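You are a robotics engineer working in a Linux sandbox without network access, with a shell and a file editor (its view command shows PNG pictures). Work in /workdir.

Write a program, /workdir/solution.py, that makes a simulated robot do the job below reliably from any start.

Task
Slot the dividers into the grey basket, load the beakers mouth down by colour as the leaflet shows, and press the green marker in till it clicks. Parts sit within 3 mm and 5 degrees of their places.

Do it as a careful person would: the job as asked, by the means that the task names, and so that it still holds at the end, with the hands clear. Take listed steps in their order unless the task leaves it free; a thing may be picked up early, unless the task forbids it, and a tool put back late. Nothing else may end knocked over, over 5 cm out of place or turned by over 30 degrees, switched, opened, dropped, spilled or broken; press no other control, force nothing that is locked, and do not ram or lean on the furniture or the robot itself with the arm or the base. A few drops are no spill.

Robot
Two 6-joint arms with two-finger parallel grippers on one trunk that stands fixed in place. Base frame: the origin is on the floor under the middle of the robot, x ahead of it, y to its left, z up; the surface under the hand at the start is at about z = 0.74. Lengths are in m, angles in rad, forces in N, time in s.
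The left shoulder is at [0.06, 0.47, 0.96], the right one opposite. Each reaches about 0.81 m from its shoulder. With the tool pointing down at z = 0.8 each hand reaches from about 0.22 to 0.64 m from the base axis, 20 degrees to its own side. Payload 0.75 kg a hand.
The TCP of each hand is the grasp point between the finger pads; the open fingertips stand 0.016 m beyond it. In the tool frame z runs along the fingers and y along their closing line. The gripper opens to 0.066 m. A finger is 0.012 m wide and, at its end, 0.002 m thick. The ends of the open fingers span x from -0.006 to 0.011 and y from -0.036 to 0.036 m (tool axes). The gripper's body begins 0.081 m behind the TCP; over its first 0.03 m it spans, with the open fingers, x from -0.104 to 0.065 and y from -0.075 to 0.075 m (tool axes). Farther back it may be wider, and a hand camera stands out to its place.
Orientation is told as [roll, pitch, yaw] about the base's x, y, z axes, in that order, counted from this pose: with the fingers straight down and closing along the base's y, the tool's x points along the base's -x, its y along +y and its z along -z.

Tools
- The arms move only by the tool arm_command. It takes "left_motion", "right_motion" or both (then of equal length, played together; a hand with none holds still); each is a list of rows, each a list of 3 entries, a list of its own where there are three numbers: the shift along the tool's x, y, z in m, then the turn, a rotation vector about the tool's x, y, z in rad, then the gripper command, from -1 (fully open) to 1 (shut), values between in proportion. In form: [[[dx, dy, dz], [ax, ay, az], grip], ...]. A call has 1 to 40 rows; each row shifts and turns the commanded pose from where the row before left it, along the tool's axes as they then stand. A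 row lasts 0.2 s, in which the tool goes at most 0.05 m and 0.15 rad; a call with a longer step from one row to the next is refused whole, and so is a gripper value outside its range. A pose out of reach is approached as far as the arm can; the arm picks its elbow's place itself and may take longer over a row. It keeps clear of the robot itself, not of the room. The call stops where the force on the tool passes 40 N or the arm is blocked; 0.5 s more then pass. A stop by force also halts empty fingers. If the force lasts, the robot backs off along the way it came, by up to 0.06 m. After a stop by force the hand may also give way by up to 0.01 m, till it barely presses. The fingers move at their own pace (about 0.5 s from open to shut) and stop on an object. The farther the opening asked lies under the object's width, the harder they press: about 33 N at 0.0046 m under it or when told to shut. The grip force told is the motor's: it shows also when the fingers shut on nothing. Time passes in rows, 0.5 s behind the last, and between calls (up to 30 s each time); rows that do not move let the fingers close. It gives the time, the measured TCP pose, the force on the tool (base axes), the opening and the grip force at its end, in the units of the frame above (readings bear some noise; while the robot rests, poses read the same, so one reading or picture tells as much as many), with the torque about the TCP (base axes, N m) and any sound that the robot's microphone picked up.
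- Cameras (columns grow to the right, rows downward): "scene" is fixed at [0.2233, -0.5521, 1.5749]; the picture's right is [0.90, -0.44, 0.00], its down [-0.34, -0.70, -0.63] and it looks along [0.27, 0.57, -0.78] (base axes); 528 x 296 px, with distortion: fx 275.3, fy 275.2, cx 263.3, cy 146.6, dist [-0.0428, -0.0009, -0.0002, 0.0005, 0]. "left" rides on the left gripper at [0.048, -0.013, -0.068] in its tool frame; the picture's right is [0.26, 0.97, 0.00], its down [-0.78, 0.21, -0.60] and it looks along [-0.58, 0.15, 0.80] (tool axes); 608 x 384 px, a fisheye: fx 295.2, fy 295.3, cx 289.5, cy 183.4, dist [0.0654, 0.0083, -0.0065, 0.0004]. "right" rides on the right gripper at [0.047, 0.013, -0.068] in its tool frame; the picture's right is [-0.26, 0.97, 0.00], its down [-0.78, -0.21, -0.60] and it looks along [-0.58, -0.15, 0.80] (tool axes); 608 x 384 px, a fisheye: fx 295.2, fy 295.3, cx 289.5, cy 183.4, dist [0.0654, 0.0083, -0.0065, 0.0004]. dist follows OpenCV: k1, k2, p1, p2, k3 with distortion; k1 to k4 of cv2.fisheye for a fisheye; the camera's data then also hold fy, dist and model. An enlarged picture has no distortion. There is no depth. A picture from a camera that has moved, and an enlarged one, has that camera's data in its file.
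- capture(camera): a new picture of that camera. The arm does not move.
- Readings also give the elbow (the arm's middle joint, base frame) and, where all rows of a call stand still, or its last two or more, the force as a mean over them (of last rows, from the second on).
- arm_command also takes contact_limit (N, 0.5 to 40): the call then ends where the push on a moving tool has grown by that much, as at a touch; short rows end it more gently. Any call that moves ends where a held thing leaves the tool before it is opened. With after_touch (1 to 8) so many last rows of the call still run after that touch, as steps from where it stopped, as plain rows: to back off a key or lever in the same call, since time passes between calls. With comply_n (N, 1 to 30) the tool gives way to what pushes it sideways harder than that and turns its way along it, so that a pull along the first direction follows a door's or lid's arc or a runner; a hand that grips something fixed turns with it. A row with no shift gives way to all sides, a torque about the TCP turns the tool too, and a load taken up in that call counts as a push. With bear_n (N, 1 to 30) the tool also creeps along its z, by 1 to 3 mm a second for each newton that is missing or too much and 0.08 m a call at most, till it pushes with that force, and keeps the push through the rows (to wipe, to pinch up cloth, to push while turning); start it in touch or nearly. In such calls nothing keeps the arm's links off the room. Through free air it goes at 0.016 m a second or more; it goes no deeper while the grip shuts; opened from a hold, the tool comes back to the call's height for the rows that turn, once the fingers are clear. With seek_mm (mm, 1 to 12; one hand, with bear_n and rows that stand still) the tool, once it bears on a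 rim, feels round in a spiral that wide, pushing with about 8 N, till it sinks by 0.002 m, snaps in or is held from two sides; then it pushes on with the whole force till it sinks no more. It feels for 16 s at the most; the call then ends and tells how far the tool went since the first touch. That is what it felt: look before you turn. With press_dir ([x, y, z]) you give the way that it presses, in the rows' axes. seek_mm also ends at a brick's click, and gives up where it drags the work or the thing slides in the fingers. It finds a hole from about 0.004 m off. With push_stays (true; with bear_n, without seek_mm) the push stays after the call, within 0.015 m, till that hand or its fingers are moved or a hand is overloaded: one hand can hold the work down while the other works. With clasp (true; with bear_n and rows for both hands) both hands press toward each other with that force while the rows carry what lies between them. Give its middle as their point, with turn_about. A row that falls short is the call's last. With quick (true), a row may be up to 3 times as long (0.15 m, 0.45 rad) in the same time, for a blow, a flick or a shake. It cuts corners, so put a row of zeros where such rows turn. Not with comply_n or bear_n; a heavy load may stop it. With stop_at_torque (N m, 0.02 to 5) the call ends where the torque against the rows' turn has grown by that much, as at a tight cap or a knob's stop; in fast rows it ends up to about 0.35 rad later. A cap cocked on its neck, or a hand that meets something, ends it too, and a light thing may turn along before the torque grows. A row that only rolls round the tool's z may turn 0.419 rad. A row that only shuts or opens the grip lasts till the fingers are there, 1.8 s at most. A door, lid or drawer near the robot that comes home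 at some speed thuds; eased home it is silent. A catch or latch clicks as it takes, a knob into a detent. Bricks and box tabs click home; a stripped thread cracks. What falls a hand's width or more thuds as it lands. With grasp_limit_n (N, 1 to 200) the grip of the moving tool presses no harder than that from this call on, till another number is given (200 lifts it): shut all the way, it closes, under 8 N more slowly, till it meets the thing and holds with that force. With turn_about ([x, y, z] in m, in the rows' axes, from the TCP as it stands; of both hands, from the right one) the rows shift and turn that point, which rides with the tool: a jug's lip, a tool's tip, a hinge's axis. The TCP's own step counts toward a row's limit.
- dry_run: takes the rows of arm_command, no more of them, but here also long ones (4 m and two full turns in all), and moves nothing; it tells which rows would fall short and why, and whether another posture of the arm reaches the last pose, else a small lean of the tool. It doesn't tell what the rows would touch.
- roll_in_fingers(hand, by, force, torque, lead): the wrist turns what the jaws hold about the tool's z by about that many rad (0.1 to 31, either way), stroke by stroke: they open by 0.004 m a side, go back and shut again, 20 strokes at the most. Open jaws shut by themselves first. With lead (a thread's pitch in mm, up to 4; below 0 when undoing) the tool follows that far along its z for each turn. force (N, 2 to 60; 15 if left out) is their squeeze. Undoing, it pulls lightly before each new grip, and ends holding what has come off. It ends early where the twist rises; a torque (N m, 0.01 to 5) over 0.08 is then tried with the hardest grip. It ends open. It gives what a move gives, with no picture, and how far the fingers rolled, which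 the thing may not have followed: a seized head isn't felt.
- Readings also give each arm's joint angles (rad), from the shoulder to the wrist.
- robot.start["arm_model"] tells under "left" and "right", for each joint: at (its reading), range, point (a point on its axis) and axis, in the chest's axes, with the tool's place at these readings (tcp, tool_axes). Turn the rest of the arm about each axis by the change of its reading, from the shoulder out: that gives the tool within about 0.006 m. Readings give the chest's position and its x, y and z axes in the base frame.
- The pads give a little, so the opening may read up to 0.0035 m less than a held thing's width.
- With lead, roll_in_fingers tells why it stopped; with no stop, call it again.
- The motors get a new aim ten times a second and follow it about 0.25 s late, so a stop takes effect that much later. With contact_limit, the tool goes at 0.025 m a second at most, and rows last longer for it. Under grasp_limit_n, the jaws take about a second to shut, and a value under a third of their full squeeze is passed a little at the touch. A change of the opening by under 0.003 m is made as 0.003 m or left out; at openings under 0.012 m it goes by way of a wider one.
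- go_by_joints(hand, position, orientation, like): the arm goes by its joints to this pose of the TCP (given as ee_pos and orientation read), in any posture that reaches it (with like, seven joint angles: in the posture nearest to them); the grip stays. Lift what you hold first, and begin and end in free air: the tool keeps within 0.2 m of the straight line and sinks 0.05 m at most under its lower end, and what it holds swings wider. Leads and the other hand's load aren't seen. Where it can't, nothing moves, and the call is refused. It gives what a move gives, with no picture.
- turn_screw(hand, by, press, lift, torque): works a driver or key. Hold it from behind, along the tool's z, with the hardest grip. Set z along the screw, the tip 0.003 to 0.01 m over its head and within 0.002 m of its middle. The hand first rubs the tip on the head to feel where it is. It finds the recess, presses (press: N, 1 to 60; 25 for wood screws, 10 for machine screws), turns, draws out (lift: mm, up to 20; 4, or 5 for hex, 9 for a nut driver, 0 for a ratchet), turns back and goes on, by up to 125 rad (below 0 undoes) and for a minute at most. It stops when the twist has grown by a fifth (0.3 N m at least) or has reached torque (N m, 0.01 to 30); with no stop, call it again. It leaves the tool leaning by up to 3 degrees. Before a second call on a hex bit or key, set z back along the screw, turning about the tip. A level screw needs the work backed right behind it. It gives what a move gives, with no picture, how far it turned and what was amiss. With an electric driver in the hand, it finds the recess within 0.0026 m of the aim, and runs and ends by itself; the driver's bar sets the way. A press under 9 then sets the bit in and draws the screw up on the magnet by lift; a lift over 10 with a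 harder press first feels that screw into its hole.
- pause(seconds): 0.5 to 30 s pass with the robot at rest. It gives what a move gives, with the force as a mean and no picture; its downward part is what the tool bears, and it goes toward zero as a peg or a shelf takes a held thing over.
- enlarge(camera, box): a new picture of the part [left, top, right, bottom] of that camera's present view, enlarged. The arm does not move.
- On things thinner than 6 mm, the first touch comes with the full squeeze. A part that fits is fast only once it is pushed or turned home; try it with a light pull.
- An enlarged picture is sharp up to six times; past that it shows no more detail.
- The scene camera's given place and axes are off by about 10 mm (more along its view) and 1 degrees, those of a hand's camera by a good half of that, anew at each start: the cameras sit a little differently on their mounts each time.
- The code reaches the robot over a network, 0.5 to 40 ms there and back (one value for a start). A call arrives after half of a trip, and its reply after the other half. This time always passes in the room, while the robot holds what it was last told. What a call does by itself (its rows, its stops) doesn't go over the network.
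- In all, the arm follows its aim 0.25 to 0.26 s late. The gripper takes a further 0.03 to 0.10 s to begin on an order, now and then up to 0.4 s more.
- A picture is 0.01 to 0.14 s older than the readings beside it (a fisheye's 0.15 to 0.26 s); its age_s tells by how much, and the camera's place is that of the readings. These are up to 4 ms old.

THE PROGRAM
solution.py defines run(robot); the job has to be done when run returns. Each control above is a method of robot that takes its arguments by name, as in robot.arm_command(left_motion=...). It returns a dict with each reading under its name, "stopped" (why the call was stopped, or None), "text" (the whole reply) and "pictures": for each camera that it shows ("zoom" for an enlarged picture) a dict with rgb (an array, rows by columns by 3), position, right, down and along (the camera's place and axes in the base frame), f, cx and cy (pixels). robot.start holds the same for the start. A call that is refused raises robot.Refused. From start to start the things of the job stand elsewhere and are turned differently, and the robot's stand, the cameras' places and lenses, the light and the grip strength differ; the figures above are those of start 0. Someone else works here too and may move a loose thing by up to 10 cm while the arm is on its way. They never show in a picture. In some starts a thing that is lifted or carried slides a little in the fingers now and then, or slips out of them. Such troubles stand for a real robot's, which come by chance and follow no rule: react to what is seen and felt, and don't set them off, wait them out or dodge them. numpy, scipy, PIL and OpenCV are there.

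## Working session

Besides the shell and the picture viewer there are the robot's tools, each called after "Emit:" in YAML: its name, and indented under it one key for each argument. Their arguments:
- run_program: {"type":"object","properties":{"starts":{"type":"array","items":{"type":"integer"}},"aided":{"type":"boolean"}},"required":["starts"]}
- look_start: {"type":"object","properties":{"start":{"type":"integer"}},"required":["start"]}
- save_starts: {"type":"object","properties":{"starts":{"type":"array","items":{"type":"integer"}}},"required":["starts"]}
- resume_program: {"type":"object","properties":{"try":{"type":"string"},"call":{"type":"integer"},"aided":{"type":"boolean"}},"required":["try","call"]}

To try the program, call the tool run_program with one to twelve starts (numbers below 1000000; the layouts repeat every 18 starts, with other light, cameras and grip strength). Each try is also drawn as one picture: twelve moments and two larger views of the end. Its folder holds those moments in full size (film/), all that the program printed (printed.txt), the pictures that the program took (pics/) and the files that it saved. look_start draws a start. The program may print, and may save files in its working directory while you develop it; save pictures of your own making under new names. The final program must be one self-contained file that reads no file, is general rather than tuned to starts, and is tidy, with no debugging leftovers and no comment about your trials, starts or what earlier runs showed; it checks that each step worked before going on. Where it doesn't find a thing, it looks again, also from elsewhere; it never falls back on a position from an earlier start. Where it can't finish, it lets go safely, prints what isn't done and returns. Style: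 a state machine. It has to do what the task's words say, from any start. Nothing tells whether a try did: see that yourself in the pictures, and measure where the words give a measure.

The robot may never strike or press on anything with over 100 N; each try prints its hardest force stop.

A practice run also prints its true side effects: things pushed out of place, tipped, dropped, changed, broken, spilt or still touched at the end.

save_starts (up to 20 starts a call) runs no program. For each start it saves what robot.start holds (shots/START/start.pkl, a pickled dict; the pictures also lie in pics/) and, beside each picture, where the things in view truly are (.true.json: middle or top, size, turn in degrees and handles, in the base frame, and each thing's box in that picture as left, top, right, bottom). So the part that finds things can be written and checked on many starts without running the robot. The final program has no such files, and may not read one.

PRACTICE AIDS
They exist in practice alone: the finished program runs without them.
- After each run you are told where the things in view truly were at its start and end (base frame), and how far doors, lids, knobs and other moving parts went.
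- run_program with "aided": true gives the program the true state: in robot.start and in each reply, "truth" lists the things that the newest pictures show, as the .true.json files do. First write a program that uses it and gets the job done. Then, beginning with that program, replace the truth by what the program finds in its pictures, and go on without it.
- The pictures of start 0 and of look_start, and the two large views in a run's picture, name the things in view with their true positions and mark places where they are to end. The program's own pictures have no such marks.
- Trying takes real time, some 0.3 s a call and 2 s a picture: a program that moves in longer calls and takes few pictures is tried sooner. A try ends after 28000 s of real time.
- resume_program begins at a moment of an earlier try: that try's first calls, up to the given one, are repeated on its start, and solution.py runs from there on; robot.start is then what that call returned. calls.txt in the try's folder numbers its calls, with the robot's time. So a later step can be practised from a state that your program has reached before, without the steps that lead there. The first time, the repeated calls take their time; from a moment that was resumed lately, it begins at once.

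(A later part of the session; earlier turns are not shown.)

```bash
cd /workdir && cat src/p4*.py
```

```text
# ----------------------------------------------------------------------------------------------
# Arms
# ----------------------------------------------------------------------------------------------

LINK = 0.303
WRIST_TO_TCP = 0.2
WRIST_REACH = 0.602
JOINT_STIFFNESS = np.array([43.0, 265.0, 227.0, 10.4, 37.0, 10.4])
OPEN_GAP = 0.066

# Middles of balls, 0.045 m in radius, that cover the hand.
HAND_BALLS = np.array([(0, 0, -0.015), (0, 0.04, -0.09), (0, -0.04, -0.09), (0.035, 0, -0.08), (-0.07, 0, -0.11), (0, 0, -0.15)])


class Trouble(Exception):
    """A step did not go as it should."""


class Slipped(Trouble):
    """What the hand held has left it."""


class Chain:
    """The kinematics of one arm, from the robot's own model."""

    USED = [0, 1, 3, 4, 5, 6]

    def __init__(self, model, chest):
        self.at, self.limits = np.array(model['at'])[self.USED], np.array(model['range'])[self.USED]
        self.points = np.array(model['point'])[self.USED] + chest
        self.axes = unit(np.array(model['axis'])[self.USED])
        self.home = pose(Rotation.from_matrix(np.transpose(model['tool_axes'])).as_matrix(), chest + model['tcp'])
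        self.shoulder = self.points[1]

    def _walk(self, q):
        T, frames = np.eye(4), []
        for R, point in zip(rot(self.axes * (q - self.at)[:, None]), self.points):
            frames.append(T)
            T = T @ pose(R, point - R @ point)
        return T @ self.home, np.array(frames)

    def tool(self, q):
        return self._walk(q)[0]

    def within_limits(self, q):
        """The joint angles q, kept off their ends and with the elbow short of straight."""
        return np.clip(q, np.maximum(self.limits[:, 0] + 0.004, [-9, -9, 0.26, -9, -9, -9]), self.limits[:, 1] - 0.004)

    def jacobian(self, q):
        T, frames = self._walk(q)
        axes = np.einsum('kij,kj->ki', frames[:, :3, :3], self.axes)
        points = np.einsum('kij,kj->ki', frames[:, :3, :3], self.points) + frames[:, :3, 3]
        return T, np.hstack([np.cross(axes, T[:3, 3] - points), axes]).T

    def solve(self, goal, q):
        """The joint angles near q that come closest to a pose, and how far they miss it."""
        for _ in range(25):
            T, J = self.jacobian(q)
            error = np.r_[goal[:3, 3] - T[:3, 3], rotvec(goal @ inverse(T))]
            if np.abs(error).max() < 2e-6:
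                break
            step = np.linalg.solve(J.T @ J + 1e-6 * np.eye(6), J.T @ error)
            q = q + step / max(1, np.abs(step).max() / 0.25)
            q[2] = max(q[2], 0.24)
        return q, np.abs(error).max()

    def to_polar(self, T):
        """Bearing, radius and height of the wrist; then the tool's swing and spin against that bearing."""
        x, y, z = apply(T, [0, 0, -WRIST_TO_TCP]) - self.shoulder
        bearing = np.arctan2(y, x)
        local = rot(-bearing * UP) @ T[:3, :3] @ TOOL_DOWN
        axis = np.cross(UP, local[:, 2])
        swing = unit(axis) * np.arctan2(np.linalg.norm(axis), local[2, 2])
        return np.array([bearing, np.hypot(x, y), z, swing[0], swing[1], yaw_of(rot(-swing) @ local)])

    def from_polar(self, polar):
        bearing, radius, height, swing_x, swing_y, spin = polar
        R = rot(bearing * UP) @ rot([swing_x, swing_y, 0]) @ rot(spin * UP) @ TOOL_DOWN
        return pose(R, self.shoulder + radius * heading(bearing) + height * UP + WRIST_TO_TCP * R[:, 2])

    def _wrist(self, T):
        """Bearing, elevation and distance of the wrist from the shoulder, and how much farther it could go."""
        x, y, z = np.moveaxis(T[..., :3, 3] - WRIST_TO_TCP * T[..., :3, 2] - self.shoulder, -1, 0)
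        elevation, distance = np.arctan2(z, np.hypot(x, y)), np.sqrt(x * x + y * y + z * z)
        reach = np.minimum(WRIST_REACH, 2 * LINK * np.cos(np.maximum(0.21 - elevation, 0)))
        return np.arctan2(y, x), elevation, distance, reach - distance

    def spare(self, T):
        return self._wrist(T)[3]

    def _forearm(self, T):
        bearing, elevation, distance, _ = self._wrist(T)
        slope = (elevation - np.arccos(np.minimum(distance / (2 * LINK), 1)))[..., None]
        return heading(bearing) * np.cos(slope) + UP * np.sin(slope)

    def bulk(self, T):
        """Middles of balls that cover the hand and the forearm, at any array of poses."""
        hand = np.einsum('...ij,nj->...ni', T[..., :3, :3], HAND_BALLS) + T[..., None, :3, 3]
        wrist = T[..., None, :3, 3] - WRIST_TO_TCP * T[..., None, :3, 2]
        return np.concatenate([hand, wrist - np.linspace(0, LINK, 6)[:, None] * self._forearm(T)[..., None, :]], -2)

    def posture(self, T):
        """The forearm's roll, the wrist's bend and the hand's spin at any array of poses."""
        forearm, axis = self._forearm(T), T[..., :3, 2]
        hinge = unit(np.cross(forearm, axis))
        roll = np.arccos(np.clip((hinge * heading(self._wrist(T)[0] + np.pi / 2)).sum(-1), -1, 1))
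        spin = np.arctan2((hinge * T[..., :3, 0]).sum(-1), (hinge * T[..., :3, 1]).sum(-1))
        return roll, np.arccos(np.clip((forearm * axis).sum(-1), -1, 1)), spin

    def slack(self, T):
        """How much farther than these poses the wrist could go; below zero they are out of reach."""
        bearing, elevation, distance, spare = self._wrist(T)
        roll, bend, spin = self.posture(T)
        easy = (roll < 1.3) & (bend > 0.4) & (bend < 2.05) & (np.abs(spin) < 2.85 - 0.35 * roll)
        return np.where(easy & (np.abs(bearing) < 1.75) & (distance * np.cos(elevation) > 0.2), spare, -1.0)

    def lean_in(self, T, pivot, spare=0.002):
        """The pose T, leant towards the shoulder about a pivot just as far as the reach demands."""
        axis = unit(np.cross(pivot - self.shoulder, UP))
        for angle in np.arange(0, 0.6, 0.004):
            leant = about(pivot, pose(rot(angle * axis))) @ T
            if self.spare(leant) >= spare:
                break
        return leant


class Friction:
    """Learns how far each joint stays behind its command: a sag, and a band against its way of moving."""

    BAND = np.radians([0.10, 0.85, 0.36, 0.15, 0.2, 0.2])
    SCATTER = np.radians([0.08, 0.12, 0.15, 0.13, 0.15, 0.14])

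    def __init__(self):
        self.state = np.column_stack([np.zeros(6), self.BAND])
        self.spread = np.array([np.diag([band, 0.25 * band]) ** 2 for band in self.BAND])

    def lag(self, way):
        return self.state[:, 0] + way * self.state[:, 1]

    def loosen(self, travel):
        self.spread[:, 0, 0] += (self.BAND * (0.04 + np.minimum(1.2 * travel, 0.7))) ** 2

    def learn(self, lag, way, sliding):
        surprise = lag - self.lag(way)
        for joint in np.flatnonzero((way != 0) & (sliding | (way * surprise > -self.SCATTER))):
            h, spread = np.array([1, way[joint]]), self.spread[joint]
            gain = spread @ h / (h @ spread @ h + self.SCATTER[joint] ** 2)
            change = surprise[joint] if sliding[joint] else surprise[joint] + way[joint] * self.SCATTER[joint]
            self.state[joint] += gain * change
            self.spread[joint] = spread - np.outer(gain, h @ spread)


class Arm:
    """Moves a hand to true poses, allowing for the joints' offsets and friction."""

    def __init__(self, robot, side):
        start = robot.start
        self.robot, self.side = robot, side
        self.chain = Chain(start['arm_model'][side], np.array(start['chest position']))
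        self.rest = tool_pose(self.chain.shoulder + [0.3, 0, 0.04], 0, 0)
        self.offsets, self.grip, self.sounds = np.zeros(6), -1.0, []
        self.load = self.hold = None
        self._take(start)
        self.lens = View(start['pictures'][side])
        self.mount = self.finger_mount = self.told_mount = inverse(self.tool) @ self.lens.pose
        self.command = self.q.copy()
        self.friction = Friction()

    tool = property(lambda self: self.chain.tool(self.q + self.offsets))
    camera = property(lambda self: self.tool @ self.mount)
    gap = property(lambda self: self.reply[self.side + '_finger_gap'])
    holds = property(lambda self: self.load is not None and self.gap > max(0.0012, self.load.width - 0.008))

    def _take(self, reply):
        self.reply = reply
        R = Rotation.from_euler('xyz', reply[self.side + '_orientation']).as_matrix() @ TOOL_DOWN
        rough = np.array(reply[self.side + '_joint angles'])[Chain.USED]
        self.q = self.chain.solve(pose(R, reply[self.side + '_ee_pos']), rough)[0]
        if reply.get('heard'):
            self.sounds.append(reply['heard'])
        if self.load:
            self.load.T = self.tool @ self.hold

    def _check_load(self):
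        if self.load and not self.holds:
            raise Slipped(f'the {self.load.name} has left the {self.side} hand')

    def _send(self, rows, **options):
        self._take(self.robot.arm_command(**{self.side + '_motion': rows}, **options))
        note('lag', self.side, self.q, self.command, self.reply[self.side + '_ft_force'], self.reply[self.side + '_wrist_torque'])
        stopped = bool(self.reply['stopped']) or 'short by' in self.reply['text']
        if stopped:
            self.command = self.q + self.friction.lag(0)
            self.friction.loosen(1)
        self._check_load()
        return not stopped

    def _joint_path(self, path):
        q, angles = self.q + self.offsets, []
        for T in path:
            q, miss = self.chain.solve(T, q)
            angles.append(self.chain.within_limits(q - self.offsets))
            if miss > 0.003 or np.abs(angles[-1] + self.offsets - q).max() > 0.03:
                raise Trouble(f'a pose is out of the {self.side} arm\'s reach')
        return angles

    def follow(self, path, free=True, rest=1, **options):
        """Leads the tool through true poses, one a row, and tells whether it got through them all.

        Free moves, which touch nothing, also teach the arm how far its joints lag.
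        """
        angles = self._joint_path(path)
        rows, last = [], self.chain.tool(self.command)
        way, farthest, turning = np.zeros(6), self.q, self.q
        for q in angles:
            moving = (np.abs(q - farthest) > 7e-4) | ((q - farthest) * way > 0)
            turning = np.where(moving & (np.sign(q - farthest) != way), farthest, turning)
            way, farthest = np.where(moving, np.sign(q - farthest), way), np.where(moving, q, farthest)
            self.command = self.chain.within_limits(q + self.friction.lag(way))
            T = self.chain.tool(self.command)
            rows += self._rows(inverse(last) @ T)
            last = T
        rows += self._rows(np.eye(4)) * rest
        self.friction.loosen(np.abs(angles[-1] - self.q)[:3].max())
        for first in range(0, len(rows), 40):
            if not self._send(rows[first:first + 40], **options):
                return False
        if free:
            self.friction.learn(self.command - self.q, way, (self.q - turning) * way > 0.0015)
        return True

    def _rows(self, step):
        way, turn = step[:3, 3], rotvec(step)
        count = int(max(np.linalg.norm(way) / 0.049, np.linalg.norm(turn) / 0.148)) + 1
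        return [[(rot(-turn * i / count) @ way / count).tolist(), (turn / count).tolist(), float(self.grip)]
                for i in range(count)]

    def _go(self, path, **options):
        if not self.follow(path, **options):
            raise Trouble(f'the {self.side} arm was stopped on its way')

    def line(self, goal, step=0.012, **options):
        """Goes straight to a pose."""
        start = self.tool
        way, angles = goal[:3, 3] - start[:3, 3], rotvec(goal @ inverse(start))
        count = int(max(np.linalg.norm(way) / step, np.linalg.norm(angles) / (5 * step))) + 1
        self._go([between(start, goal, k / count) for k in range(1, count + 1)], **options)

    def hoist(self, T, height, step=0.012, **options):
        """Goes straight up or down to some height above the pose T, leaning only where the reach demands it."""
        now = self.tool[2, 3] - T[2, 3]
        self._go([self.above(T, h) for h in np.linspace(now, height, int(abs(height - now) / step) + 2)[1:]], **options)

    def arc(self, goal, step=0.04):
        """A path to a pose that leads round the shoulder without dipping, and starts and ends gently."""
        start = self.tool
        a, b = self.chain.to_polar(start), self.chain.to_polar(goal)
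        change, length = b - a, np.linalg.norm(goal[:3, 3] - start[:3, 3])
        angle = max(np.linalg.norm(change[3:5]), abs(change[5] + change[0]), abs(change[5]))
        count, path = int(max(length / step, angle / (3.2 * step))) + 2, []
        for s in 0.5 - 0.5 * np.cos(np.arange(1, count) / count * np.pi):
            polar = a + s * change
            polar[2] += max(0, start[2, 3] + s * (goal[2, 3] - start[2, 3]) - self.chain.from_polar(polar)[2, 3])
            polar[1] = min(polar[1], np.sqrt(WRIST_REACH ** 2 - polar[2] ** 2))
            path.append(self.chain.from_polar(polar))
        return np.array(path + [goal])

    def swing(self, goal):
        self._go(self.arc(goal))

    def above(self, T, height):
        """The pose T, raised by some height and leant in if it would be out of reach there."""
        raised = shift(0, 0, height) @ T
        return self.chain.lean_in(raised, raised[:3, 3] - 0.05 * UP)

    def miss(self, goal, point=PINCH):
        """How far the tool is from a pose: the shift of a point in its frame and the turn, in the base's axes."""
        return np.r_[apply(goal, point) - apply(self.tool, point), rotvec(goal @ inverse(self.tool))]

    def _jacobian(self, point):
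        tool, J = self.chain.jacobian(self.q + self.offsets)
        J[:3] += np.cross(J[3:].T, tool[:3, :3] @ point).T
        return J

    def settle(self, goal, points=(PINCH,), level=0.0008, height=0.002, tries=7):
        """Corrects the tool's pose in free air, sparing the joints, until some points in its frame are at their goals."""
        weight = np.array([0.0002, 0.0002, 0.0008, 0.008, 0.008, 0.005] * len(points)) ** -2
        for attempt in range(tries + 1):
            errors = np.array([self.miss(goal, point) for point in points])
            worst = max(np.hypot(*errors.T[:2]).max() / level, np.abs(errors[:, 2]).max() / height,
                        np.linalg.norm(errors[0, 3:]) / 0.02)
            there = worst < 1 + max(0, attempt - 3) / 5
            if there or attempt == tries:
                say('  settle', attempt, errors[:, :3].ravel() * 1e3)
                return there
            J = np.vstack([self._jacobian(point) for point in points])
            change = np.linalg.solve(J.T @ (J * weight[:, None]) + np.eye(6) / 0.015 ** 2, J.T @ (weight * errors.ravel()))
            self.follow([self.chain.tool(self.chain.within_limits(self.q + change) + self.offsets)])

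    def lower(self, goal, point=PINCH, step=0.007, within=0.001, most=0.008):
        """Sinks straight to a pose in short steps, pressing lightly at most, and tells whether it got there."""
        extra = 0.0
        for _ in range(40):
            height = -self.miss(goal, point)[2]
            if height < within:
                return True
            wanted = max(height - step, 0)
            if extra > most or not self.follow([shift(0, 0, wanted - extra) @ goal], free=False):
                break
            extra = max(extra + np.clip(0.6 * (-self.miss(goal, point)[2] - wanted), -0.002, 0.003), -0.002)
        return False

    def push(self, goal, force, point=PINCH, rows=4):
        """Bears straight down with a force at the pose goal, by leading each joint as far as it will yield."""
        strain = self._jacobian(point)[2] * -force / JOINT_STIFFNESS
        lag = self.friction.lag(np.tanh(strain / Friction.BAND))
        target = self.chain.within_limits(self._joint_path([goal])[0] + strain + lag)
        poses = [self.chain.tool(self.command + s * (target - self.command)) for s in np.linspace(0, 1, rows + 1)]
        self.command = target
        return self._send(sum((self._rows(inverse(a) @ b) for a, b in zip(poses, poses[1:])), []) + self._rows(np.eye(4)))

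    def relax(self):
        """Takes the strain out of the joints, so that the hand stays where it is when it lets go."""
        self.push(self.tool, 0.0, rows=2)

    def wait(self, seconds=0.5):
        self._take(self.robot.pause(seconds=seconds))

    def set_gap(self, gap, squeeze=200):
        self.grip, self.load = float(np.clip(1 - 2 * gap / OPEN_GAP, -1, 1)), None
        self._send(self._rows(np.eye(4)), grasp_limit_n=squeeze)

    def bear(self, part, T):
        """Notes that the fingers hold a part, which is at the pose T now."""
        self.load, self.hold, part.T = part, inverse(self.tool) @ T, T

    def frame(self, points):
        """The box of this hand's picture that holds some points, or None if enlarging would not pay."""
        uv, size = self.lens.project(apply(inverse(self.camera), points)), self.lens.size
        low, high = np.clip(uv.min(0) - 12, 0, size), np.clip(uv.max(0) + 12, 0, size)
        half = np.minimum(np.maximum((high - low) / 2, max(52, 0.3 * np.max(high - low))), size / 2)
        middle = np.clip((low + high) / 2, half, size - half)
        return np.int32(np.r_[middle - half, middle + half]).tolist() if half.max() < 190 else None

    def look(self, points=None):
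        """A picture from this hand's camera with the fingers masked, enlarged round some points if any are given."""
        self.wait()
        self._check_load()
        box = None if points is None else self.frame(points)
        if box is None:
            view = View(self.robot.capture(camera=self.side)['pictures'][self.side])
        else:
            view = View(self.robot.enlarge(camera=self.side, box=box)['pictures']['zoom'])
        view.arm, view.q, view.pose = self, self.q, self.camera
        block_fingers(view, self.mount, self.gap)
        return view


class Calibration:
    """Finds the joints' offsets and the cameras' mounts from the hands' views of the basket.

    The unknowns are twelve for each arm and the basket's (x, y, yaw).
    """

    ARM_SIGMA = np.r_[np.radians([1.2, 0.5, 0.6, 2.5, 1.2, 1.5]), [0.0004] * 3, [0.006] * 3]
    FIT_SIGMA = np.r_[[0.0002] * 3, [0.0012] * 3]

    def __init__(self, arms, basket):
        self.arms, self.sightings = list(arms), []
        self.x = np.r_[np.zeros(24), basket[0, 3], basket[1, 3], yaw_of(basket)]
        self._solve()

    basket = property(lambda self: flat_pose(*self.x[24:]))

    def _columns(self, arm):
        return np.r_[12 * self.arms.index(arm) + np.arange(12), 24, 25, 26]

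    def _error(self, arm, q, T):
        """How a sighting differs from the basket's expected pose, and the slope of that."""
        x, basket = self.x[self._columns(arm)], self.basket
        tool, J = arm.chain.jacobian(q + x[:6])
        error = pose_vector(inverse(tool @ small_pose(x[6:12]) @ arm.finger_mount @ T) @ basket)
        twists = np.hstack([J, np.kron(np.eye(2), tool[:3, :3])])
        twists[:3] += np.cross(twists[3:].T, basket[:3, 3] - tool[:3, 3]).T
        return error, np.kron(np.eye(2), basket[:3, :3].T) @ np.hstack([-twists, np.eye(6)[:, [0, 1, 5]]])

    def _expected_spread(self, view):
        J, columns = self._error(view.arm, view.q, inverse(view.pose) @ self.basket)[1], self._columns(view.arm)
        return J @ self.covariance[np.ix_(columns, columns)] @ J.T

    def _fit_spread(self, fit):
        return 9 * np.linalg.inv(fit.information + np.eye(6)) + np.diag(self.FIT_SIGMA ** 2)

    def doubt(self, view):
        """How far the basket may lie from where a view should show it: shift and turn."""
        sigma = np.sqrt(np.diag(self._expected_spread(view)))
        return np.clip(2.5 * sigma[:3].max(), 0.003, 0.03), max(2 * sigma[3:].max(), 0.01)

    def surprise(self, view, fit):
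        """How many standard deviations a fit lies from the basket's expected pose."""
        error = self._error(view.arm, view.q, fit.T)[0]
        return np.sqrt(error @ np.linalg.solve(self._fit_spread(fit) + self._expected_spread(view), error))

    def add(self, view, fit):
        self.sightings.append((view.arm, view.q, fit.T, np.linalg.inv(self._fit_spread(fit))))
        self._solve()

    def _solve(self):
        prior = np.r_[self.ARM_SIGMA, self.ARM_SIGMA, 0.05, 0.05, 0.3] ** -2
        for _ in range(3):
            H, pull = np.diag(prior), np.r_[-prior[:24] * self.x[:24], 0, 0, 0]
            for arm, q, T, weight in self.sightings:
                (error, J), columns = self._error(arm, q, T), self._columns(arm)
                weight = weight / (1 + error @ weight @ error / 60)
                H[np.ix_(columns, columns)] += J.T @ weight @ J
                pull[columns] -= J.T @ weight @ error
            self.covariance = np.linalg.inv(H)
            self.x = self.x + self.covariance @ pull
        for arm, x in zip(self.arms, self.x[:24].reshape(2, 12)):
            arm.offsets, arm.mount = x[:6], small_pose(x[6:]) @ arm.finger_mount
```

```bash
cd /workdir && cat src/p6*.py
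```

```text
# ----------------------------------------------------------------------------------------------
# Looking at the table
# ----------------------------------------------------------------------------------------------

SAFE_HEIGHT = 0.96
BEAKER_COLOURS = ('blue', 'yellow', 'red')

# Ways to look at a point: the camera's distance, the hand's yaw against the point's bearing, and its tilt.
VANTAGES = np.array(list(itertools.product(np.arange(0.16, 0.5, 0.02), np.arange(-12, 13) * 0.15, np.arange(-3, 11) * 0.1)))
CALIBRATION_VANTAGES = ((0.36, 0, 0), (0.30, 0.7, 0.2), (0.27, 1.5, 0), (0.32, 0, 0.45), (0.28, -1.4, 0.1), (0.26, -0.7, 0),
                        (0.32, 0.3, 0.2), (0.32, -1.0, 0.3), (0.34, 1.1, 0.3))
SCAN_SPOTS = np.array([(x, y, TABLE + 0.04) for y in (-0.29, -0.08, 0.14, 0.34, 0.54) for x in (0.37, 0.57)])


class Scene:
    """The two arms, and what their cameras have found on the table."""

    def __init__(self, robot):
        self.arms = self.left, self.right = Arm(robot, 'left'), Arm(robot, 'right')
        self.basket, self.basket_home, self.stand, self.things = Basket(np.eye(4)), None, None, []
        self.front, self.trodden = None, []

    @property
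    def parts(self):
        return [self.basket] + self.things + [self.stand] * (self.stand is not None)

    def named(self, name):
        return [part for part in self.things if part.name == name]

    def other(self, arm):
        return self.right if arm is self.left else self.left

    def nearer_arm(self, point):
        return self.left if point[1] > 0 else self.right

    def is_held(self, part):
        return any(arm.load is part for arm in self.arms)

    def over_basket(self, point):
        x, y, _ = apply(inverse(self.basket.T), point)
        return abs(x) < BASKET_HALF[0] and BOSS[0, 1] * (abs(x) < BOSS[1, 0]) - BASKET_HALF[1] * (abs(x) >= BOSS[1, 0]) < y < BASKET_HALF[1]

    def in_basket(self, part):
        return part in self.things and not self.is_held(part) and self.over_basket(part.place)

    def on_stand(self, part):
        return (self.stand is not None and isinstance(part, Divider) and not self.is_held(part)
                and self.stand.clearance(part.place) < 0.005)

    def occupant(self, T, other_than=None):
        """The beaker or marker that leaves no room for a beaker at the pose T, if there is one."""
        return next((part for part in self.things if isinstance(part, Round) and part is not other_than
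                     and np.linalg.norm((part.place - T[:3, 3])[:2]) < 0.03 + part.radius(0)), None)

    def inset(self, points):
        """How far points lie behind the table's front edge."""
        return apply(inverse(self.front), points)[..., 0]

    def shift_base(self, base, T):
        """Gives the basket or the stand a new pose; what it bears goes along."""
        for part in list(filter(self.in_basket if base is self.basket else self.on_stand, self.things)):
            part.T = T @ inverse(base.T) @ part.T
        base.T = T

    # -- Moving about ---------------------------------------------------------------------------

    def rise(self, arm):
        if arm.tool[2, 3] < SAFE_HEIGHT - 0.012:
            arm.hoist(arm.tool, SAFE_HEIGHT - arm.tool[2, 3], 0.016)

    def apart(self, arm, poses):
        """The room that an arm would leave to the other one at each of some poses."""
        other = self.other(arm)
        balls = arm.chain.bulk(poses)[..., None, :] - other.chain.bulk(other.tool)
        return np.linalg.norm(balls, axis=-1).min((-1, -2)) - 0.09

    def travel(self, arm, T, height=0.0):
        """Goes to some height above the pose T, by way of the safe height unless it is nearly there."""
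        goal = arm.above(T, height)
        miss = arm.miss(goal)
        if np.hypot(*miss[:2]) < 0.025 and np.linalg.norm(miss[3:]) < 0.3:
            return arm.line(goal)
        self.rise(arm)
        arm.swing(arm.above(T, max(height, SAFE_HEIGHT - T[2, 3])))
        if goal[2, 3] < SAFE_HEIGHT - 0.003:
            arm.hoist(T, height, 0.016)

    def park(self, arm):
        """Takes an arm out of the way; the other one goes first if it bars the way."""
        if np.linalg.norm(arm.miss(arm.rest)[:3]) > 0.04:
            if self.apart(arm, arm.arc(arm.rest)).min() < 0.03:
                self.travel(self.other(arm), self.other(arm).rest)
            self.travel(arm, arm.rest)

    def vantages(self, arm, target):
        """The tool's poses for all ways to look at a point, and which of them are in reach and clear of everything."""
        distance, yaw, tilt = VANTAGES.T
        x, y, _ = target - arm.chain.shoulder
        R = rot(np.outer(yaw + np.arctan2(y, x), UP)) @ rot(np.outer(tilt, [0, -1, 0])) @ TOOL_DOWN
        sight = unit(arm.mount[:3, 2] - 0.3 * arm.mount[:3, 1])
        poses = np.tile(np.eye(4), (len(R), 1, 1))
        poses[:, :3, :3], poses[:, :3, 3] = R, target - distance[:, None] * (R @ sight) - R @ arm.mount[:3, 3]
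        free = (poses[:, 2, 3] > 0.90) & (poses[:, 0, 3] < 0.6) & (self.apart(arm, poses) > 0.07)
        return poses, free & (arm.chain.slack(poses) > 0.008)

    def take_vantage(self, arm, poses, costs):
        """Goes to the best of some poses to which the way is free, and opens the fingers if they are empty."""
        if not arm.load and arm.grip > -1:
            self.rise(arm)
            arm.grip = -1.0
        for k in np.argsort(costs)[:np.isfinite(costs).sum()]:
            if self.apart(arm, arm.arc(poses[k])).min() > 0.05:
                return self.travel(arm, poses[k])
        raise Trouble(f'the {arm.side} arm has no place to look from')

    def aim(self, arm, target, distance, yaw=0.0, tilt=0.0):
        """Points the camera at a target, as nearly in the given way as can be."""
        poses, possible = self.vantages(arm, target)
        costs = (((VANTAGES - [distance, yaw, tilt]) / [0.05, 0.4, 0.2]) ** 2).sum(1)
        self.take_vantage(arm, poses, np.where(possible, costs, np.inf))

    def aim_across(self, arm, plate, slant):
        """Points the camera at the face of an upright plate, from some angle above the level."""
        poses, possible = self.vantages(arm, plate[:3, 3])
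        eyes = unit(apply(inverse(plate), (poses @ arm.mount)[:, :3, 3]))
        distance, yaw, _ = VANTAGES.T
        costs = ((eyes[:, 0] / 0.3) ** 2 + ((np.arcsin(eyes[:, 2]) - slant) / 0.15) ** 2 + ((distance - 0.28) / 0.1) ** 2
                 + 0.3 * yaw ** 2)
        self.take_vantage(arm, poses, np.where(possible, costs, np.inf))

    def look(self, arm, points=None):
        """A picture from a hand's camera with both hands masked."""
        view, other = arm.look(points), self.other(arm)
        into = inverse(view.pose) @ other.tool
        block_fingers(view, inverse(into), other.gap)
        view.block(view.outline(apply(into, np.vstack([HAND_BODY, HAND_BODY[::3] - 0.12 * UP]))))
        return view

    # -- Calibration ----------------------------------------------------------------------------

    def find_mount(self, arm):
        """Fits the camera's mount to the open fingers, against several backgrounds if need be."""
        fits = []
        arm.set_gap(OPEN_GAP)
        for yaw, height in ((0, 0.07), (0.9, 0.03), (-0.9, 0.03), (1.8, 0.09), (-1.8, 0.09)):
            self.travel(arm, tool_pose(arm.chain.shoulder + [0.34, 0, height], yaw, 0.2))
            view = arm.look()
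            view.blocked[:] = 0
            fits.append(fit_mount(view, arm.told_mount, arm.gap))
            if sum(fit.match > 0.88 for fit in fits) >= 2:
                break
        best, second = sorted(fits, key=lambda fit: -fit.match)[:2]
        say('mount', arm.side, np.array([f.match for f in fits]))
        if best.match < 0.6:
            raise Trouble(f'the {arm.side} camera does not show its fingers')
        arm.mount = arm.finger_mount = inverse(between(best.T, second.T, 0.5 * (second.match > 0.8)))

    def search_basket(self, arm):
        """Looks for the basket round its last pose; gives the view that shows it and the fit."""
        for x, y, yaw in ((0, 0, 0), (0, 0.1, 0.5), (0, -0.1, -0.5), (0.08, 0, -0.9), (-0.1, 0, 0.9)):
            self.aim(arm, self.basket.place + [x, y, 0], 0.38, yaw)
            view = self.look(arm)
            fit = self.hunt_basket(view)
            if Basket.good(fit):
                return view, fit
        raise Trouble('the basket is not to be seen')

    def hunt_basket(self, view):
        """Fits the basket, with what it holds, wherever a view shows it; it is taken to be less than half turned round."""
        before, fits = self.basket.T, []
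        for T in [before] + Basket.candidates(view):
            self.shift_base(self.basket, T if (inverse(before) @ T)[0, 0] > 0 else T @ HALF_TURN)
            T, load = inverse(view.pose) @ self.basket.T, list(filter(self.in_basket, self.things))
            fits += [self.basket.fit(view, T, load, 0.024, 0.05), self.basket.fit_by_grid(view, T)]
        fit = best_fit(fit for fit in fits if fit.count >= Basket.least_count)
        if 0.45 < fit.match < 0.75:
            self.shift_base(self.basket, view.pose @ fit.T)
            closer = self.look(view.arm, self.basket.corners(0.01))
            fit = best_fit([fit, self.basket.fit(closer, fit.T, list(filter(self.in_basket, self.things)), 0.008)])
        self.shift_base(self.basket, before)
        say('hunt basket', '%.2f %d' % (fit.match, fit.count), ['%.2f %d' % (fit.match, fit.count) for fit in fits])
        return fit

    def calibrate_arm(self, arm, calibration, count):
        """Views the basket from several postures; gives the evidence that its boss is where it is thought to be."""
        evidence, missed = [], 0
        for vantage in CALIBRATION_VANTAGES:
            self.basket.T = calibration.basket
            self.aim(arm, self.basket.place, *vantage)
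            view = self.look(arm)
            fit = self.basket.fit(view, inverse(view.pose) @ self.basket.T, [], *calibration.doubt(view))
            if fit.match < 0.78:
                fit = best_fit([fit, self.hunt_basket(view)])
            say('calibrate', arm.side, '%.2f %d surprise %.1f' % (fit.match, fit.count, calibration.surprise(view, fit)))
            if Basket.good(fit) and calibration.surprise(view, fit) < 8:
                calibration.add(view, fit)
                evidence.append(self.basket.boss_evidence(view, fit.T, []))
            else:
                missed += 1
            if len(evidence) == count:
                self.park(arm)
                return sum(evidence)
            if missed == 3:
                break
        raise Trouble(f'the {arm.side} arm could not be calibrated on the basket')

    def calibrate(self):
        """Calibrates both arms on the basket, which must stay where it is meanwhile."""
        self.basket = Basket(flat_pose(0.46, 0.08, 0))
        for arm in self.arms:
            self.park(arm)
        for arm in self.arms:
            if arm.finger_mount is arm.told_mount:
                self.find_mount(arm)
        view, fit = self.search_basket(self.left)
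        calibration = Calibration(self.arms, view.pose @ fit.T)
        calibration.add(view, fit)
        evidence = sum(self.calibrate_arm(arm, calibration, count) for arm, count in ((self.left, 6), (self.right, 6), (self.left, 1)))
        if abs(evidence) < 1:
            raise Trouble('the basket\'s boss is not to be seen')
        self.basket_home = calibration.basket if evidence > 0 else calibration.basket @ HALF_TURN
        self.basket = Basket(self.basket_home)
        self.basket.body += self.basket.boss

    def find_front(self):
        """Finds the table's front edge; failing that, the table is trusted no nearer than the basket stands."""
        lines = np.array([flat_pose(x, 0, yaw) for x in np.arange(0.1, 0.4, 0.004) for yaw in np.arange(-20, 21) * 0.01])
        lengths = np.zeros(len(lines))
        for looks, (yaw, arm) in enumerate(itertools.product((0.6, 0.0, -0.6), self.arms), 1):
            side = np.sign(arm.chain.shoulder[1])
            self.park(self.other(arm))
            self.aim(arm, np.array([0.29, 0.06 + 0.14 * side, TABLE]), 0.36, side * yaw)
            lengths += brink_lengths(self.look(arm), lines)
            say('front', lines[lengths.argmax(), 0, 3], yaw_of(lines[lengths.argmax()]), lengths.max())
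            if looks > 1 and lengths.max() > 0.4:
                self.front = lines[lengths.argmax()]
                return
        self.front = flat_pose(self.basket.corners()[:, 0].min(), 0, 0)

    # -- Keeping track --------------------------------------------------------------------------

    def sight_basket(self, view, trust=1.0):
        """Fits the basket near its pose, and then takes the basket's word for the view's pose.

        The basket's pose takes up the share trust of a small difference; a large one needs a full view.
        """
        start = inverse(view.pose) @ self.basket.T
        fit = self.basket.fit(view, start, self.parts, 0.003, 0.004)
        say('  basket', view.arm.side, '%.2f %d' % (fit.match, fit.count), pose_vector(inverse(start) @ fit.T) * 1e3)
        if fit.count and fit.match < 0.72:
            closer = self.look(view.arm, self.basket.corners())
            fit = best_fit(self.basket.fit(closer, start, self.parts, doubt, 0.004) for doubt in (0.003, 0.02))
            say('  basket', view.arm.side, '%.2f %d' % (fit.match, fit.count), pose_vector(inverse(start) @ fit.T) * 1e3, 'closer')
        T = levelled(view.pose @ fit.T)
        moved = np.linalg.norm(apply(T, self.basket.rim) - apply(self.basket.T, self.basket.rim), axis=1).max() > 0.005
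        if fit.count * (fit.match - 0.5) < 12 or (moved and not Basket.good(fit)):
            return False
        self.shift_base(self.basket, T if moved else between(self.basket.T, T, trust))
        view.pose, view.height_doubt = self.basket.T @ inverse(fit.T), 0.0007
        return True

    def find_basket(self, arm):
        """Finds the basket again with a free hand, wherever it has got to."""
        self.park(self.other(arm))
        self.aim(arm, self.basket.place, 0.32)
        view = self.look(arm)
        if not self.sight_basket(view):
            view, fit = self.search_basket(arm)
            T = levelled(view.pose @ fit.T)
            self.basket_home = T @ inverse(self.basket.T) @ self.basket_home
            self.shift_base(self.basket, T)
            self.sight_basket(view)
        return view

    def stand_has_moved(self, view):
        """Whether a view misses the stand's outline where it should show enough of it."""
        fit = self.stand.locate(view, self.parts, 0.004)[1]
        say('  stand %.2f %d' % (fit.match, fit.count), pose_vector(inverse(self.stand.T) @ view.pose @ fit.T) * 1e3)
        return fit.match < 0.45 and len(self.stand.visible(view, fit.T, self.parts)) >= 12

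    def sight(self, view, part, reach=0.006):
        """Fits a part that stands near its pose, and tells whether it is there."""
        before = part.T
        T, fit = part.locate(view, self.parts, reach, *part.play, view.height_doubt)
        part.T = flat_pose(*apply(T, part.pinch)[:2], yaw_of(T), before[2, 3])
        there = part.good(fit) and part.coloured(view, self.parts)[1] > 0.6
        say('  sight', part.name, '%.2f %d' % (fit.match, fit.count), np.array(part.coloured(view, self.parts)), pose_vector(inverse(before) @ part.T) * 1e3, there)
        note('part', part.name, before, part.T, view.pose)
        if not there:
            part.T = before
        return there

    def sight_load(self, view, arm, free):
        """Fits the part in a hand, and corrects the hold by those of its shifts and turns that the view is trusted with."""
        part = arm.load
        T, fit = part.locate_held(view, self.parts, 0.0006)
        seen = arm.camera @ fit.T if view.arm is arm else T
        change = pose_vector(about(-part.pinch, inverse(part.T) @ seen))
        say('  held', view.arm.side, '%.2f %d' % (fit.match, fit.count), change * 1e3)
        note('part', part.name, part.T, T, view.pose)
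        if part.good(fit):
            arm.bear(part, part.T @ about(part.pinch, small_pose(change * free)))
        return part.good(fit)

    def review(self, view):
        """Forgets the beakers and the marker where a view shows that they are gone, and takes in those that are new."""
        for part in list(self.things):
            if isinstance(part, Round) and not self.is_held(part) and not part.fixed and view.overlooks(part.place):
                seen, share = part.coloured(view, self.parts)
                if seen > 0.6 and share < 0.6 and not self.sight(view, part, 0.012):
                    say('gone', part.name, part.place * 1e3)
                    self.things.remove(part)
        found = [Beaker(colour, T) for colour in BEAKER_COLOURS for T in Beaker(colour, np.eye(4)).candidates(view, TABLE, 4)]
        if not self.named('green marker'):
            marker = Marker(self.basket.T @ shift(SOCKET + MARKER_STROKE * UP))
            if self.sight_in_socket(view, marker) is not None:
                self.things.append(marker)
            else:
                found += map(Marker, marker.candidates(view, TABLE + BLOCK_HEIGHT, 2))
        for part in sorted(found, key=lambda part: np.linalg.norm(part.place - view.pose[:3, 3])):
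            known = self.named(part.name)
            if not view.overlooks(part.place) or any(other.clearance(part.place + part.middle) < 0.01 for other in known):
                continue
            if self.over_basket(part.place):
                part.T = shift(FLOOR * UP) @ part.T
            if self.sight(view, part, 0.012):
                say('found', part.name, part.place * 1e3)
                self.trodden.append(part.place)
                self.things = [other for other in self.things if self.is_held(other) or self.in_basket(other)
                               or other.clearance(part.place + part.middle) > 0.008] + [part]

    def examine(self, beaker, arm):
        """Measures a beaker from above, from several places if need be, and forgets it if it is not there."""
        for arm, yaw in ((arm, 0), (self.other(arm), 0), (arm, 0.8)):
            self.park(self.other(arm))
            self.aim(arm, apply(beaker.T, beaker.middle), 0.26, yaw, -0.2)
            view = self.look(arm)
            if self.in_basket(beaker) and not self.sight_basket(view, 0.5):
                view = self.find_basket(arm)
                continue
            self.review(view)
            if beaker not in self.things or self.sight(view, beaker):
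                return view
        self.things.remove(beaker)
        return view

    def sight_in_socket(self, view, marker):
        """How far the marker stands proud of its seat, or None if a view does not show it in the socket."""
        seat = inverse(view.pose) @ self.basket.T @ shift(SOCKET)
        fits = [marker.refine(view, seat @ shift(height * UP), self.parts, [0.0006, 0.0006, 0.004, 0.04, 0.04, 0.02], 0.003)
                for height in (0, MARKER_STROKE)]
        fit = best_fit(fits)
        x, y, z = apply(inverse(seat) @ fit.T, marker.middle) - marker.middle
        say('  socket %.2f %d' % (fit.match, fit.count), np.array([x, y, z]) * 1e3)
        note('part', marker.name, view.pose @ fit.T, view.pose @ fit.T, view.pose)
        return z if marker.good(fit) and np.hypot(x, y) < 0.003 else None

    def forget_stand(self):
        self.things, self.stand = [part for part in self.things if not self.on_stand(part)], None

    def read_stand(self, arm, near):
        """Looks at the stand from above, and at which divider is in which of its clips."""
        self.park(self.other(arm))
        for yaw in (0, 0.8, -0.8):
            self.aim(arm, near, 0.36, yaw, -0.2)
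            view = self.look(arm)
            stand, match = Stand.find(view)
            say('read stand %.2f' % match, stand and [part.colour for part in stand.stock(view)])
            if match > 0.84:
                self.forget_stand()
                self.stand, stock = stand, stand.stock(view)
                self.things += [part for part in stock if part.colour == 'black'
                                or part.good(part.locate(view, stock, 0.002, *part.play)[1])]
            if not stand or not self.lacks_dividers():
                return
            near = stand.place

    def lacks_dividers(self):
        return any('divider' in name for name in self.lacking())

    def lacking(self):
        """The names of the parts of which too few are known."""
        names = [seat.name for seat in SEATS]
        return [name for name in dict.fromkeys(names) if len(self.named(name)) < names.count(name)]

    def scan(self, near, yaw):
        """Looks over the table, beginning near a point, until all parts are found."""
        spots, stand_read = list(SCAN_SPOTS), False
        while spots and self.lacking():
            near = spots.pop(np.argmin([np.linalg.norm(spot - near) for spot in spots]))
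            arm = self.nearer_arm(near)
            self.park(self.other(arm))
            self.aim(arm, near, 0.36, yaw)
            view = self.look(arm)
            self.review(view)
            if self.lacks_dividers() and not stand_read:
                stand, match = Stand.find(view)
                say('stand %.2f' % match)
                if match > 0.6:
                    self.read_stand(self.left, stand.place)
                    stand_read = self.stand is not None
```

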